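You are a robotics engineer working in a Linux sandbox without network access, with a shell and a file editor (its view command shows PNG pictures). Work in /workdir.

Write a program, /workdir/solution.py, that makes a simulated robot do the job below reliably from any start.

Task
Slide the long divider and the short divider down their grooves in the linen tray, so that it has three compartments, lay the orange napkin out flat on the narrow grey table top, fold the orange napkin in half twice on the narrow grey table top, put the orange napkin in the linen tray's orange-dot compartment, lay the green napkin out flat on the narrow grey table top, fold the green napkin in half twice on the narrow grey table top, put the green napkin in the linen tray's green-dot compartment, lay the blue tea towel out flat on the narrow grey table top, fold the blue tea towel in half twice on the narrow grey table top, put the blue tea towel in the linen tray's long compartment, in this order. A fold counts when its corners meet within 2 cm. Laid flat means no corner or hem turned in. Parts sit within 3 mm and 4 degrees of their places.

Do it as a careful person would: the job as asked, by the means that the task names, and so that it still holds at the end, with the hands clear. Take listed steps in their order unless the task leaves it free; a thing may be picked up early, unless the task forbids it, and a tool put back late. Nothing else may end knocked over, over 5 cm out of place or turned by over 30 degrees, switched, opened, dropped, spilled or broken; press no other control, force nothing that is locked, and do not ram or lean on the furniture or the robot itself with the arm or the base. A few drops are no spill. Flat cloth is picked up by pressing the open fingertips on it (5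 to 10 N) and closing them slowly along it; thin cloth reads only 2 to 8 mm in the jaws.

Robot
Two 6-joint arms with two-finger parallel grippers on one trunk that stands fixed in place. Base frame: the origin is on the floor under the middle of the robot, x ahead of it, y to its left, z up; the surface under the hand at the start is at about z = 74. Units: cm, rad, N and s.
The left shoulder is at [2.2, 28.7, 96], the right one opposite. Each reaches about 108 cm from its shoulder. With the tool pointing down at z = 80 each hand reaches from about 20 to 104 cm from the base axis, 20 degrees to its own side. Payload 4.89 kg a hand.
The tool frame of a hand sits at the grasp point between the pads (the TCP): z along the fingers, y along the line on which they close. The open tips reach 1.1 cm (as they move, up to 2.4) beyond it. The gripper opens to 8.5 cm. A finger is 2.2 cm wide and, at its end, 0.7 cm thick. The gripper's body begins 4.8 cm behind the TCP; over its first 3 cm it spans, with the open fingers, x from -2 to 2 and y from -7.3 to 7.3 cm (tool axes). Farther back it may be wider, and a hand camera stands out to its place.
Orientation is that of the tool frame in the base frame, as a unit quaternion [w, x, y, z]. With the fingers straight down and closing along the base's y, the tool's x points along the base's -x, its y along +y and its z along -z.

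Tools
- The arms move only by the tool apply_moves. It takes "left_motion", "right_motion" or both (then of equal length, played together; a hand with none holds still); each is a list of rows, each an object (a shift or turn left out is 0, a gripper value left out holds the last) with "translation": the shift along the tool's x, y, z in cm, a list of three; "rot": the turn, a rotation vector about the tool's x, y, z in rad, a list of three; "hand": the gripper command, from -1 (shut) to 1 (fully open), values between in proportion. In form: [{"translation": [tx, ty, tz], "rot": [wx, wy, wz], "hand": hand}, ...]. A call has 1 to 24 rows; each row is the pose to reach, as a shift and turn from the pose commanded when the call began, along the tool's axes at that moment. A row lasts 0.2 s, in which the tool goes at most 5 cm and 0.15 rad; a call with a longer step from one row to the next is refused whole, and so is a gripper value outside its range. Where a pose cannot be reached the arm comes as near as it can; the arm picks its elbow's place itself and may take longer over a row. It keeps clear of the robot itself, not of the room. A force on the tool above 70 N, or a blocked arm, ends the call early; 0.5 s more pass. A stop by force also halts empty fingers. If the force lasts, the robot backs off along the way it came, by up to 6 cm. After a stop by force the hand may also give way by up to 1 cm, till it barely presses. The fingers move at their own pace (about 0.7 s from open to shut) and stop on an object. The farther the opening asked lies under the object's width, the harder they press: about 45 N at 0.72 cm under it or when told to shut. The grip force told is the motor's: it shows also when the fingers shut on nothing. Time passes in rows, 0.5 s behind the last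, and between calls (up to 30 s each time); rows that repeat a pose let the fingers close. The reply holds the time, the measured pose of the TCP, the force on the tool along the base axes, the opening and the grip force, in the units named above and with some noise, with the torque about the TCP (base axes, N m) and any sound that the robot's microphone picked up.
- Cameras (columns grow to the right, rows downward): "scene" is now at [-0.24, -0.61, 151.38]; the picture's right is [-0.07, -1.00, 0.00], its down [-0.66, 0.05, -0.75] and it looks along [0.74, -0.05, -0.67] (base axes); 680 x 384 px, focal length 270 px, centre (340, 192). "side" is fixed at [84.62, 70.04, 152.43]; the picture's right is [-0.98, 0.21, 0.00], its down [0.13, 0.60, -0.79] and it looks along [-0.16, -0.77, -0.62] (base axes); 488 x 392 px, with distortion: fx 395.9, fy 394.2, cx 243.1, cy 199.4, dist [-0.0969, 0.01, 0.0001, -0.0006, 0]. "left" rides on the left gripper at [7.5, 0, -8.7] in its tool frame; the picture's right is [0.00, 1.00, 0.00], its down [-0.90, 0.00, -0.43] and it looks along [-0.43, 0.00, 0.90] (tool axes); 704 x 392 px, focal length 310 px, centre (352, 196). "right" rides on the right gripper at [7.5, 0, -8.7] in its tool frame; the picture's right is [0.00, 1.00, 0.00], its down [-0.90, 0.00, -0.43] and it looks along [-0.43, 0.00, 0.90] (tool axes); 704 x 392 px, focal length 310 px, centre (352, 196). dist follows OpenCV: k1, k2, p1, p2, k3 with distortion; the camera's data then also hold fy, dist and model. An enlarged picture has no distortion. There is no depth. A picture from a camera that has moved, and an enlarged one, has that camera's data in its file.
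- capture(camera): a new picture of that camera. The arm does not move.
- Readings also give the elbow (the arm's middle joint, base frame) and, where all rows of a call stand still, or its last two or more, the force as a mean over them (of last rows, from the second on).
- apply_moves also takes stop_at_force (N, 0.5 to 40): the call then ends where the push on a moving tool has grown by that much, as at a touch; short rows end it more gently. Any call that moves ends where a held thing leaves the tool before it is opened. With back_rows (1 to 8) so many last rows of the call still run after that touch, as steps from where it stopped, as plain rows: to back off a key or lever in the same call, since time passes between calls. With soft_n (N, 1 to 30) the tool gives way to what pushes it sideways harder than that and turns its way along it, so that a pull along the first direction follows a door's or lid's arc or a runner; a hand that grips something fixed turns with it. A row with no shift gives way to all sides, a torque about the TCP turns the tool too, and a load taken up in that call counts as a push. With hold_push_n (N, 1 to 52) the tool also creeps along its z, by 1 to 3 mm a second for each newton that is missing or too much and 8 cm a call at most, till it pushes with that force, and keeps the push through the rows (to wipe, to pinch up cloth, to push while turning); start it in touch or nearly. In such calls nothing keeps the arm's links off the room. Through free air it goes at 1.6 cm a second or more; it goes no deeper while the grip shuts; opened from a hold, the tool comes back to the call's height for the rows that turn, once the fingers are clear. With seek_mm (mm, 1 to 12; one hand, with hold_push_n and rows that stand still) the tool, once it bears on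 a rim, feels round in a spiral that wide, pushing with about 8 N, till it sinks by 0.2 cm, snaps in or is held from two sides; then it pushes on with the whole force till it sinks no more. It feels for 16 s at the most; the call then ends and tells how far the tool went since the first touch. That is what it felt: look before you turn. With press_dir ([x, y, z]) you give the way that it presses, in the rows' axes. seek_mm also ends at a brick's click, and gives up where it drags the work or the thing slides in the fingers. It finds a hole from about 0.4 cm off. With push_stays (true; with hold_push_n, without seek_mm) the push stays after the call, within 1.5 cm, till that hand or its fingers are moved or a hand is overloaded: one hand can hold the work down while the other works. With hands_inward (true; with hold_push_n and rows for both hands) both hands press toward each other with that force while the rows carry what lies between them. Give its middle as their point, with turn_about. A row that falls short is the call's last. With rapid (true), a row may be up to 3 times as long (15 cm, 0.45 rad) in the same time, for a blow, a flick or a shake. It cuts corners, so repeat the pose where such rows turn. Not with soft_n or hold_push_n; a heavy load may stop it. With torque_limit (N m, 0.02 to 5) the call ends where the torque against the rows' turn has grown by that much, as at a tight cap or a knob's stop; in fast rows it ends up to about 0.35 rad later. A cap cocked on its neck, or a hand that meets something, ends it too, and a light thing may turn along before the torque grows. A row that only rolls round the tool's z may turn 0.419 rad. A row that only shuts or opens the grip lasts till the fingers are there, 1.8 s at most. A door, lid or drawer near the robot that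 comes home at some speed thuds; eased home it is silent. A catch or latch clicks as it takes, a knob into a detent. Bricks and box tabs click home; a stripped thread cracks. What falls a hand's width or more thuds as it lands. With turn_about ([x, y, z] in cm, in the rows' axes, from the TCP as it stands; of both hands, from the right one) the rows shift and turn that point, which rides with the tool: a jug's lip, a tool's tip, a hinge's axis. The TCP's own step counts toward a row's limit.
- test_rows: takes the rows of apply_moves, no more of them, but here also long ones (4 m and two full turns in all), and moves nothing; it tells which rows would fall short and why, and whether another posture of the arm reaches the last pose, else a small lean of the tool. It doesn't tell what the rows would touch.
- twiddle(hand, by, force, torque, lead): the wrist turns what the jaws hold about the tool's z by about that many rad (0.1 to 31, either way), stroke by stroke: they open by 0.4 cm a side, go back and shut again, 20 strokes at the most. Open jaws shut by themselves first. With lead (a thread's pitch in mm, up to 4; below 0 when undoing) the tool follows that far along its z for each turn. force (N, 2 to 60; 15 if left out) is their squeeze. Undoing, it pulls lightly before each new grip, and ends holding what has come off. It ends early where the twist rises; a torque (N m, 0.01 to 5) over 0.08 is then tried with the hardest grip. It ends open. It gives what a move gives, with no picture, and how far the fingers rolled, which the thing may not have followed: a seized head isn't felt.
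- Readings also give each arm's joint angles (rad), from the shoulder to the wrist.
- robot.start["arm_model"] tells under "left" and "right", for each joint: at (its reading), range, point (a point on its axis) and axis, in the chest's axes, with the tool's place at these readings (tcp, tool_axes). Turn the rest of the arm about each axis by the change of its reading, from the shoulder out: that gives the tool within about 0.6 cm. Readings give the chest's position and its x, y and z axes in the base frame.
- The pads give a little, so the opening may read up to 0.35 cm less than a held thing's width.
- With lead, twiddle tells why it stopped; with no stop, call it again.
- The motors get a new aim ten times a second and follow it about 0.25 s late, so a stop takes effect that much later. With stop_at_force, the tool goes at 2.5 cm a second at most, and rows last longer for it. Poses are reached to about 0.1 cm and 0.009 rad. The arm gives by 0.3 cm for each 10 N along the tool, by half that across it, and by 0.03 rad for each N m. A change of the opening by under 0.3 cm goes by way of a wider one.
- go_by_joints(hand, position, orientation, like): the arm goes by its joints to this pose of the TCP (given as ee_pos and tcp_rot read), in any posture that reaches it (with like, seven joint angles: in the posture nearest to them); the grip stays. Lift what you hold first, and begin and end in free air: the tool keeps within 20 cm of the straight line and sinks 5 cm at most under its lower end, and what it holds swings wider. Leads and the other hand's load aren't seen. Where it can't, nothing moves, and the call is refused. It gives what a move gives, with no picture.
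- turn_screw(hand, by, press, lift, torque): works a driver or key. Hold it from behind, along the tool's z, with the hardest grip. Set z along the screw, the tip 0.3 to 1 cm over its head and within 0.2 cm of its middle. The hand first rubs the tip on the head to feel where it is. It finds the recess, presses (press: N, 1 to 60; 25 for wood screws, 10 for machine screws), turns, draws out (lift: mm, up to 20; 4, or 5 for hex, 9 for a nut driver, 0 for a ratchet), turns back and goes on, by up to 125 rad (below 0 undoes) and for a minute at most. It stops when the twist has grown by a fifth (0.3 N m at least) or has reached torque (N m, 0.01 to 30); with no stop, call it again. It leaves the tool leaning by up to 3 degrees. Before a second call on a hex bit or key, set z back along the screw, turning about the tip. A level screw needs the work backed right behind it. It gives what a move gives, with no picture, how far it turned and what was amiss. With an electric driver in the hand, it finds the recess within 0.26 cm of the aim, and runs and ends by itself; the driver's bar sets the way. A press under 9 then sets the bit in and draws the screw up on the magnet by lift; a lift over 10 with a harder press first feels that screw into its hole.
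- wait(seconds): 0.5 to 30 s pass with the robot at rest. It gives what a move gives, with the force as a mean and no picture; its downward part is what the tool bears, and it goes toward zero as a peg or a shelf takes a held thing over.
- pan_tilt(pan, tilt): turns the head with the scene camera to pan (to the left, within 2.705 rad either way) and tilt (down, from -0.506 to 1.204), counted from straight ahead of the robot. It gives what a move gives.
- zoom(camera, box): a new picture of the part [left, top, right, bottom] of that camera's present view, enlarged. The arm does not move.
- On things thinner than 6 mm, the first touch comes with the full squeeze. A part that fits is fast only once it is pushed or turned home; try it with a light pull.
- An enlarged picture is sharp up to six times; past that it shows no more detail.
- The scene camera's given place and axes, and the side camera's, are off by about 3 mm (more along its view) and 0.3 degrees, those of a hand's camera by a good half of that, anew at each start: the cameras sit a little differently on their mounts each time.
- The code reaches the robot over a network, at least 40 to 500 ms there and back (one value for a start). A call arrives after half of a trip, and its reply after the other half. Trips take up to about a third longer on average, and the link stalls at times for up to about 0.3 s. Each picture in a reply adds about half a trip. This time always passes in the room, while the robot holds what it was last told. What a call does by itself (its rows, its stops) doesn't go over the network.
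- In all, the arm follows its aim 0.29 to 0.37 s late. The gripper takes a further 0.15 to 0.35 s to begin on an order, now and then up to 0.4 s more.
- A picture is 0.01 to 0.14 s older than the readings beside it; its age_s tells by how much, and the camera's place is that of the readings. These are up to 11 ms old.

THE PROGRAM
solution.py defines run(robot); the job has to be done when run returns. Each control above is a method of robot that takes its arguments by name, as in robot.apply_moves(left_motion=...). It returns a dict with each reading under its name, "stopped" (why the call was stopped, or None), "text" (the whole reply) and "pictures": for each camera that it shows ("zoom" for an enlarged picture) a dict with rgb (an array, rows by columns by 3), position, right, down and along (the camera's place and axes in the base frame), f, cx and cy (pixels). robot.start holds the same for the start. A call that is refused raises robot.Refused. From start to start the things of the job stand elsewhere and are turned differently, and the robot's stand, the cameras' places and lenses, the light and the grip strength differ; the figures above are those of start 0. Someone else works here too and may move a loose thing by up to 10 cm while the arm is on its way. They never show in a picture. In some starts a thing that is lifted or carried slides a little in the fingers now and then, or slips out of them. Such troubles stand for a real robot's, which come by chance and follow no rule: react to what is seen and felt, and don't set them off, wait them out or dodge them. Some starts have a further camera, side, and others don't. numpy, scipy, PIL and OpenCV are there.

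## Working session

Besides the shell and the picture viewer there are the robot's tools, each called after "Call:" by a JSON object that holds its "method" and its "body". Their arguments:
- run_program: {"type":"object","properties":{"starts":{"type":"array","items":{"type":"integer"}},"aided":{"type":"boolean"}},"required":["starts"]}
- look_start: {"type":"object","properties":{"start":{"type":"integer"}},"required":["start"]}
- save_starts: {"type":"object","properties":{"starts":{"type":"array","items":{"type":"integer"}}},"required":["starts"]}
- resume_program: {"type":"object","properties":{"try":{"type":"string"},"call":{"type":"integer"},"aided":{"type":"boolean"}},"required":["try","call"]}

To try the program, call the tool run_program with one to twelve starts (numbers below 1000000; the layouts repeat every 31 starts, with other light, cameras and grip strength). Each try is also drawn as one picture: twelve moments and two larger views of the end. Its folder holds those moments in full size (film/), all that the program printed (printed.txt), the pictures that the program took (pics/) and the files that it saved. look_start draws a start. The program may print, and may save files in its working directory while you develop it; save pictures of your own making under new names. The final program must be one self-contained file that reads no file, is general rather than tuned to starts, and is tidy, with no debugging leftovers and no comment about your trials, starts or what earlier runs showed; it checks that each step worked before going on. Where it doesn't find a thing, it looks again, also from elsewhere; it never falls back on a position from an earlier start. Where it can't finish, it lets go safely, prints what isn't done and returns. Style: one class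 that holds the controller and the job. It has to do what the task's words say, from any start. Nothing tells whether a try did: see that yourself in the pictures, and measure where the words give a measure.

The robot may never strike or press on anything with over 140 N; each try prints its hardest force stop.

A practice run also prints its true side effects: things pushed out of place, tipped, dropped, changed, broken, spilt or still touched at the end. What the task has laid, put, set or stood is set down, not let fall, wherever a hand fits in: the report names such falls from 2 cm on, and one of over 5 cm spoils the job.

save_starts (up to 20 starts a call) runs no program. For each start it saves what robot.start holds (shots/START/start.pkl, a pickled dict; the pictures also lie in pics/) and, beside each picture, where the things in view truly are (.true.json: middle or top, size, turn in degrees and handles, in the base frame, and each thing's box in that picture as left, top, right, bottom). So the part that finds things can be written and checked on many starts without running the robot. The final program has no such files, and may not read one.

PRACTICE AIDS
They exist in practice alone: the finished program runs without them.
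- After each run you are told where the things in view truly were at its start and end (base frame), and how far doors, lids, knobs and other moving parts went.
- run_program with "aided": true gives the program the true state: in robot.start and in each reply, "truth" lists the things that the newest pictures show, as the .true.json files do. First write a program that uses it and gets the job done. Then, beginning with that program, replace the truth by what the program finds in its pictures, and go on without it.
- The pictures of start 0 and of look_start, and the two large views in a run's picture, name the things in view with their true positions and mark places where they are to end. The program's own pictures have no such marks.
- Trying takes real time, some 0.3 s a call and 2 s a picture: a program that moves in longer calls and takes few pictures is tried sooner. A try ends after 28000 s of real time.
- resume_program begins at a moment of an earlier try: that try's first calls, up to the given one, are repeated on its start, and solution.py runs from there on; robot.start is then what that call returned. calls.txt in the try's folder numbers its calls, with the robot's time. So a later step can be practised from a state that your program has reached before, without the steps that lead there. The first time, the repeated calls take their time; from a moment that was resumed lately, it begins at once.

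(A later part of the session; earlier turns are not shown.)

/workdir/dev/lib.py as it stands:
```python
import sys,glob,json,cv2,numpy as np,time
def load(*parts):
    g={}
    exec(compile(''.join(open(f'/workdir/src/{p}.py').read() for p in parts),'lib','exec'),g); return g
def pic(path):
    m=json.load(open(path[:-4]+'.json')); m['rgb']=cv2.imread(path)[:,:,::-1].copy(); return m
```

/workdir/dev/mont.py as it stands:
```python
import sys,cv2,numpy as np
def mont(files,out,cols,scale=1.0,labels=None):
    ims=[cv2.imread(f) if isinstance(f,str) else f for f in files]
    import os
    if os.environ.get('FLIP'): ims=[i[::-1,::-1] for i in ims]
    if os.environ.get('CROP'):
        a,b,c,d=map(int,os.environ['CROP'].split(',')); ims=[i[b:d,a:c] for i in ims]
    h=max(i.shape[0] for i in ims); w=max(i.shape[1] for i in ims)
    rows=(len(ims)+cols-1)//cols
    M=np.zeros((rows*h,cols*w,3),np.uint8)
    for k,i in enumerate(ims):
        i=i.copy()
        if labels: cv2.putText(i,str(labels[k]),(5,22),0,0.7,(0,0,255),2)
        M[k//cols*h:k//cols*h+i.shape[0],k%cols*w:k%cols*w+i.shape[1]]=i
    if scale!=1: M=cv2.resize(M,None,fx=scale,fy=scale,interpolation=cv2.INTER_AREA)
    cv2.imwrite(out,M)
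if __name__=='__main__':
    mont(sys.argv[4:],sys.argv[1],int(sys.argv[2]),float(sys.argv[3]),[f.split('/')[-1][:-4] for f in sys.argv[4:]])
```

View /tmp/m.png

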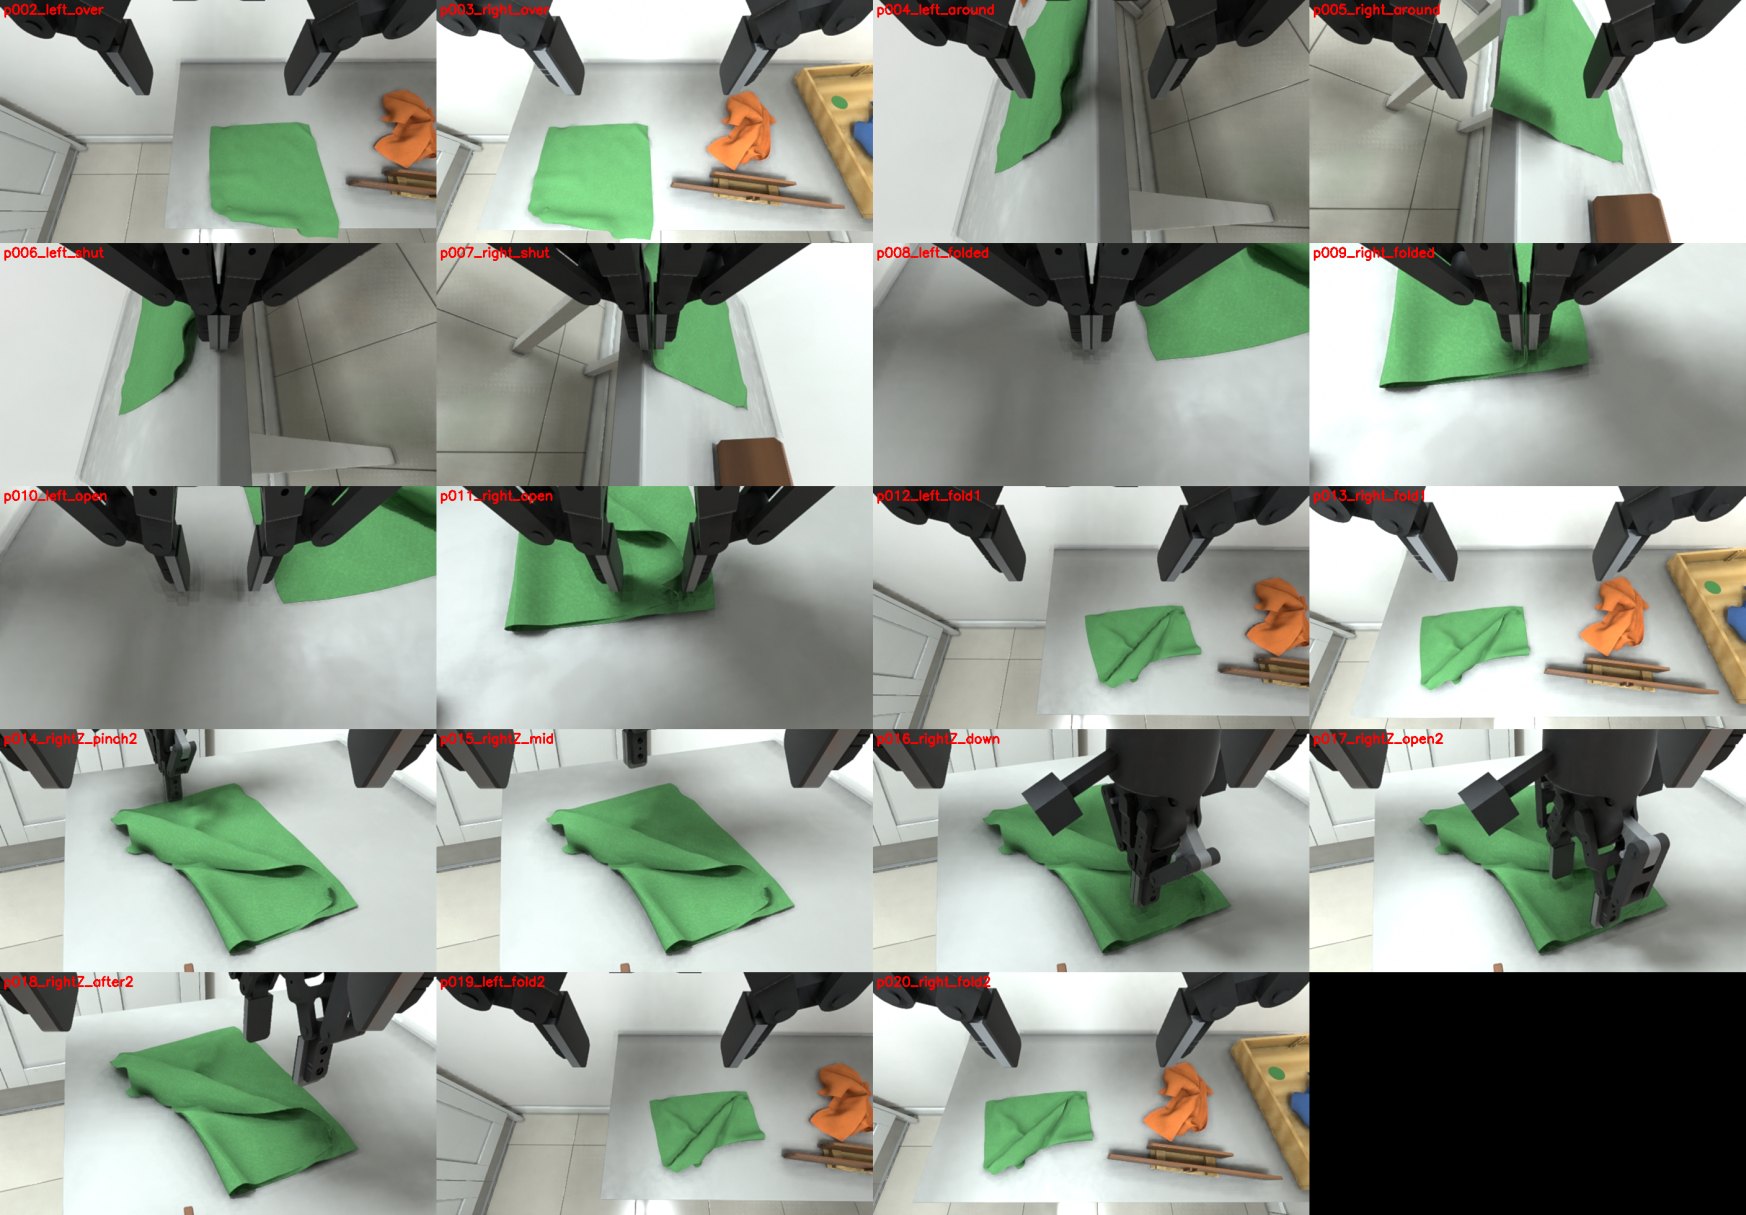

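```bash
cd /workdir; python3 -c "
import json
m=json.load(open('runs/018_start293/p020_right_fold2.json')); print(m['truth']['green napkin']); print(m['truth']['narrow grey table top'])"; FLIP=1 python3 dev/mont.py /tmp/m.png 2 1.2 runs/018_start293/p00[579]*.png runs/018_start293/p011*.png runs/018_start293/p014*.png runs/018_start293/p018*.png
```

```text
{'name': 'green napkin', 'centre': [76.3, 14.5, 74.5], 'corners': [[83.2, 29.6, 74.1], [66.8, 26.0, 74.6], [73.0, 1.4, 74.1], [86.2, 3.0, 74.2]], 'top_z': 76.7}
{'name': 'narrow grey table top', 'top': [83.3, -27.0, 74.0], 'size': [132.0, 44.6], 'yaw': -90.0}
```

View /tmp/m.png

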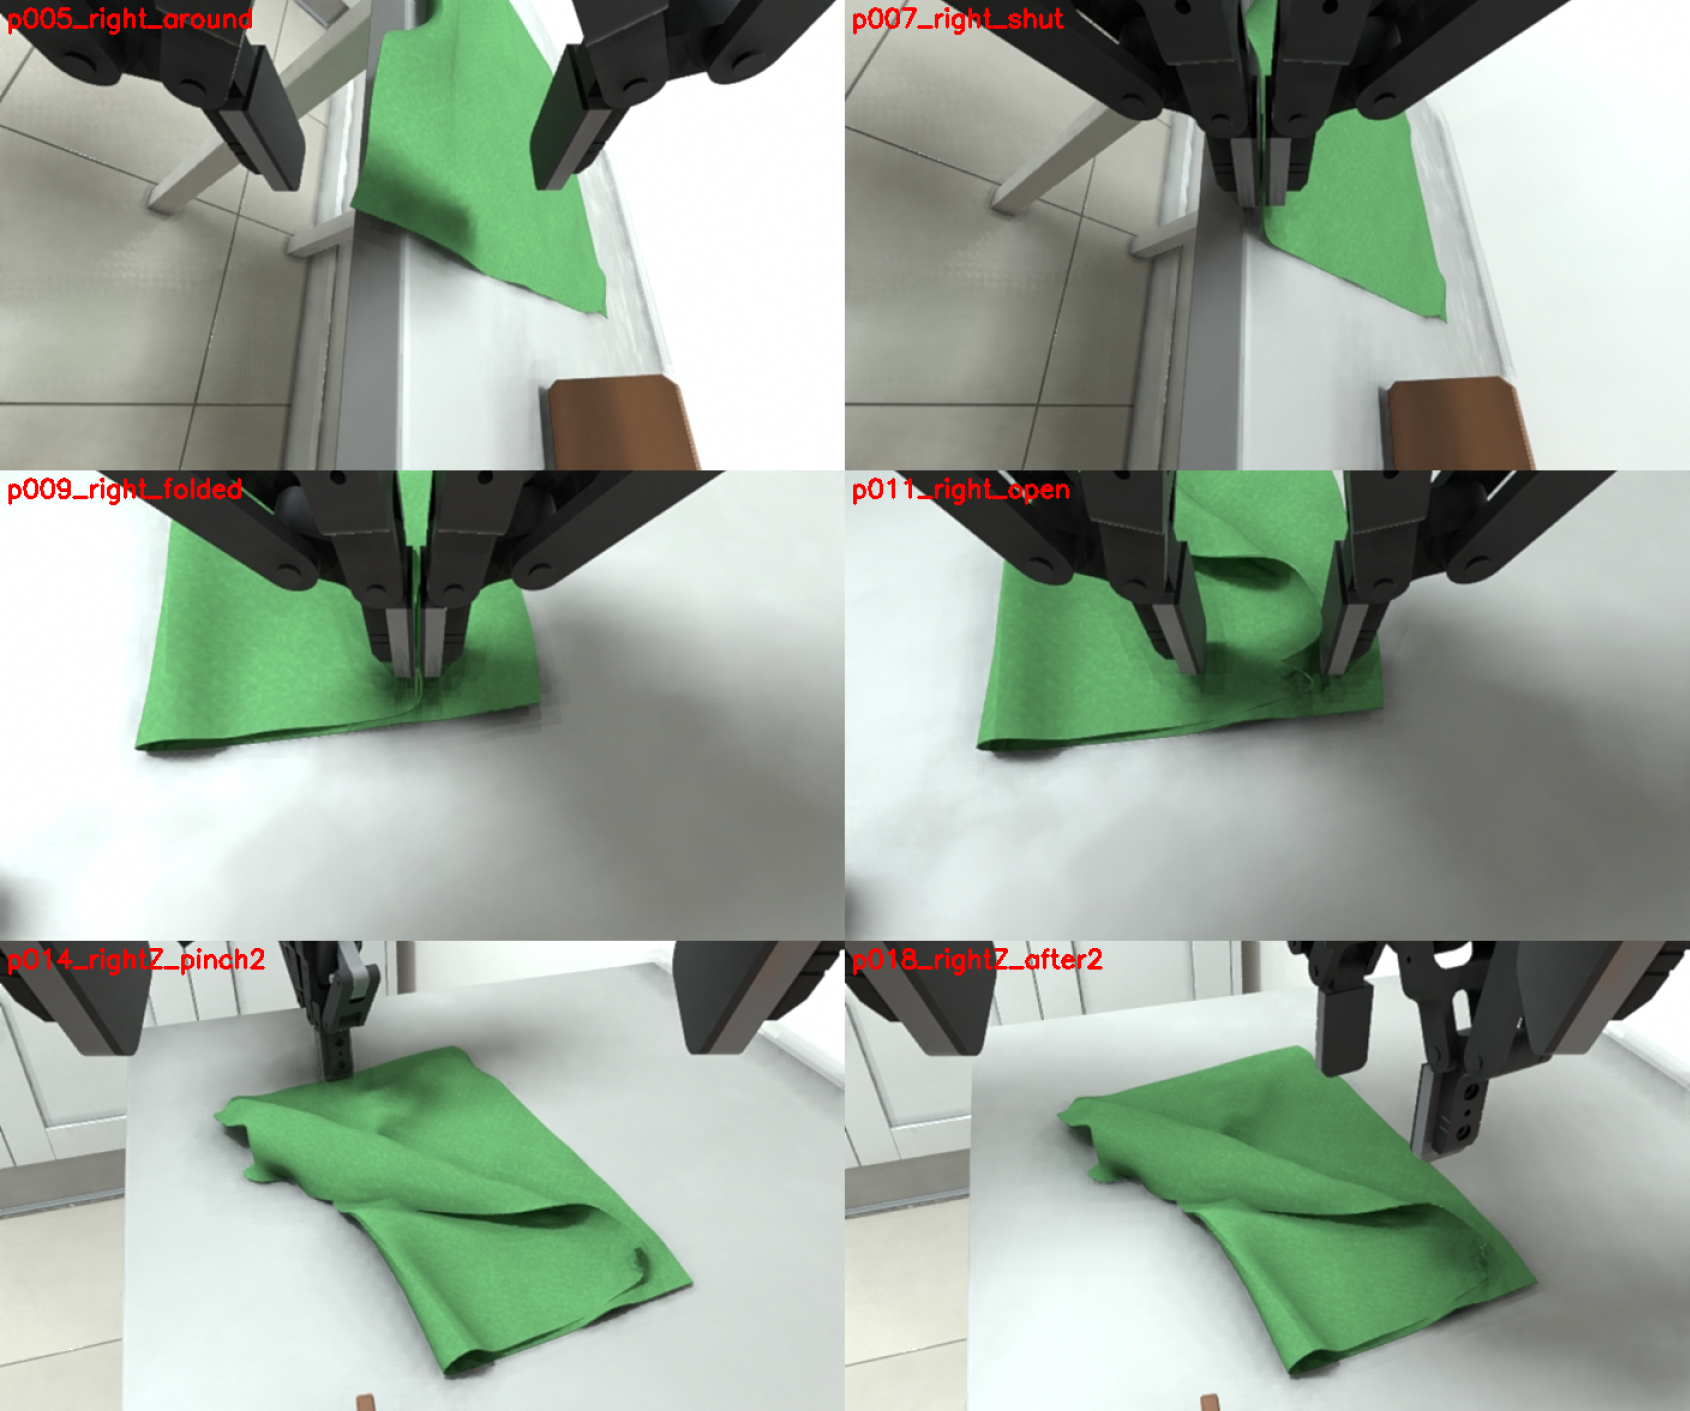

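```bash
cd /workdir; cat dev/fake.py; cat /tmp/t.py; python3 - <<'EOF'
import json,glob,numpy as np
for k in range(31):
    f=glob.glob(f'shots/{k}/*scene*.true.json')
    T={t['name']:t for t in json.load(open(f[0]))} if isinstance(json.load(open(f[0])),list) else json.load(open(f[0]))
    if 'things' in T: T={t['name']:t for t in T['things']}
    tr=T['linen tray']; tb=T['narrow grey table top']; end=tb['top'][1]+66
    a=np.radians(tr['yaw']); left=tr['centre'][1]+19*abs(np.sin(a))+18.4*abs(np.cos(a))
    print(k,'end',end,'trayleft %.1f free %.1f'%(left,end-left),'yaw',tr['yaw'],'stand',T['divider stand']['centre'][:2],'orange',T['orange napkin']['centre'][:2], tb['size'],tb['top'][0])
EOF
```

```text
"""A kinematic stand-in for the robot, to catch slips in the code before a real try."""
import pickle,json,glob,numpy as np,os,sys,importlib.util
from scipy.spatial.transform import Rotation as Rot
class Fake:
    class Refused(Exception): pass
    def __init__(s,k):
        s.start=pickle.load(open(f'/workdir/shots/{k}/start.pkl','rb'))
        th={}
        for f in glob.glob(f'/workdir/shots/{k}/pics/*.true.json'):
            for t in json.load(open(f))['things']: th[t['name']]=t
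        s.start['truth']=list(th.values()); s.r={k:v for k,v in s.start.items() if k!='pictures'}
    def apply_moves(s,**kw):
        s.r=dict(s.r)
        for h in ('left','right'):
            rows=kw.get(h+'_motion')
            if not rows: continue
            assert 1<=len(rows)<=24
            R=Rot.from_quat(np.roll(s.r[h+'_tcp_rot'],-1)); p=np.array(s.r[h+'_ee_pos'])
            s.r[h+'_ee_pos']=(p+R.apply(rows[-1]['translation'])).tolist(); s.r[h+'_tcp_rot']=np.roll((R*Rot.from_rotvec(rows[-1]['rot'])).as_quat(),1).tolist()
            for r in rows:
                if 'hand' in r: s.r[h+'_finger_gap']=max(0.15,(r['hand']+1)*4.25); s.r[h+'_grip_force']=30*(r['hand']<-0.9)
            n=len(rows)
        s.r['clock']+=0.2*n+0.8
        return s.r
    def wait(s,seconds): return s.r
    def pan_tilt(s,**k): return s.r
    def capture(s,camera): return {'stopped':None,'pictures':{camera:s.start['pictures'][camera]}}
    def zoom(s,camera,box): return {'stopped':None,'pictures':{'zoom':s.start['pictures'][camera]}}
if __name__=='__main__':
    sp=importlib.util.spec_from_file_location('sol','/workdir/solution.py'); m=importlib.util.module_from_spec(sp); sp.loader.exec_module(m)
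    os.makedirs('/tmp/fake',exist_ok=True); os.chdir('/tmp/fake')
    for k in map(int,sys.argv[1:]):
        for f in glob.glob('p*'): os.remove(f)
        f=Fake(k); m.run(f); print(k,'ok',f.r['clock'])
import sys; sys.path.insert(0,'/workdir/dev')
import fake,importlib.util,os,numpy as np,glob,time
sp=importlib.util.spec_from_file_location('sol','/workdir/solution.py'); m=importlib.util.module_from_spec(sp); sp.loader.exec_module(m)
os.makedirs('/tmp/fake',exist_ok=True); os.chdir('/tmp/fake')
from lib import pic
P={h:pic(glob.glob(f'/workdir/runs/007_start0/p00{n}*.png')[0]) for h,n in (('left',1),('right',2))}
m.View.hide_spheres=lambda *a:None
orig=m.Dev.view_cloth
for k in (14,):
    f=fake.Fake(k); f.start['pictures'].update(P)
    cnt=[0]
    def vc(self,cloth,y):
        sh=orig(self,cloth,y); cnt[0]+=1
        if cnt[0]>1:
            sh.box=lambda:(np.array([80,y,0.05]),np.array([28.,28])); sh.area=780
            for t in f.start['truth']:
                if t['name']==cloth.name: t['corners']=m.at_height(m.placed(np.array([82,y,0.05]),m.rectangle(*cloth.size)),74.1).tolist()
            self.t0=time.time()-845
        return sh
    m.Dev.view_cloth=vc
    m.run(f); print(os.popen("grep -E 'TEST|TROUBLE|spread' log.txt | cut -c1-150 | head -22; grep -A22 Traceback log.txt | tail -6; wc -l tests.jsonl").read())Traceback (most recent call last):
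  File "<stdin>", line 4, in <module>
IndexError: list index out of range
```

```bash
cd /workdir; cat dev/lib.py; python3 - <<'EOF'
import json,glob,numpy as np
for k in range(31):
    T={}
    for f in glob.glob(f'shots/{k}/pics/*.true.json'):
        for t in json.load(open(f))['things']: T[t['name']]=t
    tr=T['linen tray']; tb=T['narrow grey table top']; end=tb['top'][1]+66
    a=np.radians(tr['yaw']); left=tr['centre'][1]+19*abs(np.sin(a))+18.4*abs(np.cos(a))
    print(k,'end',end,'trayleft %.1f free %.1f'%(left,end-left),'yaw',tr['yaw'],'stand',T['divider stand']['centre'][:2],'or',T['orange napkin']['centre'][:2], tb['size'][1],tb['top'][0])
EOF
```

```text
import sys,glob,json,cv2,numpy as np,time
def load(*parts):
    g={}
    exec(compile(''.join(open(f'/workdir/src/{p}.py').read() for p in parts),'lib','exec'),g); return g
def pic(path):
    m=json.load(open(path[:-4]+'.json')); m['rgb']=cv2.imread(path)[:,:,::-1].copy(); return m
0 end 39.0 trayleft -37.7 free 76.7 yaw -89.0 stand [68.7, -13.7] or [85.6, -17.9] 44.6 83.3
1 end 39.0 trayleft -41.8 free 80.8 yaw 96.0 stand [69.0, -8.8] or [81.4, -20.6] 44.6 83.3
2 end 39.0 trayleft -38.8 free 77.8 yaw -90.0 stand [66.6, -12.7] or [83.9, -18.2] 44.6 83.3
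3 end 39.0 trayleft -40.8 free 79.8 yaw 81.0 stand [72.4, -8.0] or [82.8, -18.2] 44.6 83.3
4 end 39.0 trayleft -38.3 free 77.3 yaw -89.0 stand [68.3, -10.7] or [87.8, -17.8] 44.6 83.3
5 end 34.0 trayleft -44.2 free 78.2 yaw -95.0 stand [69.4, -23.4] or [81.1, -32.7] 44.6 83.3
6 end 34.0 trayleft -42.3 free 76.3 yaw -99.0 stand [71.9, -11.4] or [83.1, -22.5] 44.6 83.3
7 end 39.0 trayleft -39.6 free 78.6 yaw -86.0 stand [71.3, -10.3] or [80.6, -20.8] 44.6 83.3
8 end 39.0 trayleft -38.8 free 77.8 yaw -91.0 stand [69.1, -7.6] or [87.3, -16.0] 44.6 83.3
9 end 39.0 trayleft -37.0 free 76.0 yaw -90.0 stand [66.7, -16.0] or [83.7, -21.7] 44.6 83.3
10 end 39.0 trayleft -36.1 free 75.1 yaw 92.0 stand [67.7, -9.4] or [87.9, -16.7] 44.6 83.3
11 end 34.0 trayleft -46.0 free 80.0 yaw -6.0 stand [67.1, -17.0] or [90.2, -26.9] 44.6 83.3
12 end 29.0 trayleft -50.1 free 79.1 yaw -80.0 stand [69.1, -21.2] or [89.3, -28.2] 44.6 83.3
13 end 39.0 trayleft -39.9 free 78.9 yaw -91.0 stand [70.8, -9.3] or [90.7, -20.1] 44.6 83.3
14 end 39.0 trayleft -39.9 free 78.9 yaw -174.0 stand [68.5, -19.4] or [82.4, -20.7] 44.6 83.3
15 end 29.0 trayleft -45.6 free 74.6 yaw 82.0 stand [69.2, -24.6] or [88.0, -28.8] 44.6 83.3
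16 end 39.0 trayleft -38.9 free 77.9 yaw -94.0 stand [68.5, -14.3] or [83.2, -17.8] 44.6 83.3
17 end 39.0 trayleft -38.1 free 77.1 yaw -87.0 stand [66.6, -15.2] or [86.5, -22.8] 44.6 83.3
18 end 39.0 trayleft -36.0 free 75.0 yaw -92.0 stand [64.9, -22.3] or [84.9, -18.3] 44.6 83.3
19 end 39.0 trayleft -38.0 free 77.0 yaw -89.0 stand [69.1, -8.7] or [87.1, -20.8] 44.6 83.3
20 end 39.0 trayleft -37.6 free 76.6 yaw 89.0 stand [67.7, -18.1] or [86.1, -21.6] 44.6 83.3
21 end 39.0 trayleft -39.7 free 78.7 yaw 7.0 stand [69.2, -16.4] or [86.1, -17.5] 44.6 83.3
22 end 34.0 trayleft -45.9 free 79.9 yaw -91.0 stand [66.6, -21.8] or [85.2, -28.3] 44.6 83.3
23 end 39.0 trayleft -37.4 free 76.4 yaw 172.0 stand [69.4, -11.1] or [86.5, -19.5] 44.6 83.3Traceback (most recent call last):
  File "<stdin>", line 8, in <module>
KeyError: 'divider stand'
```

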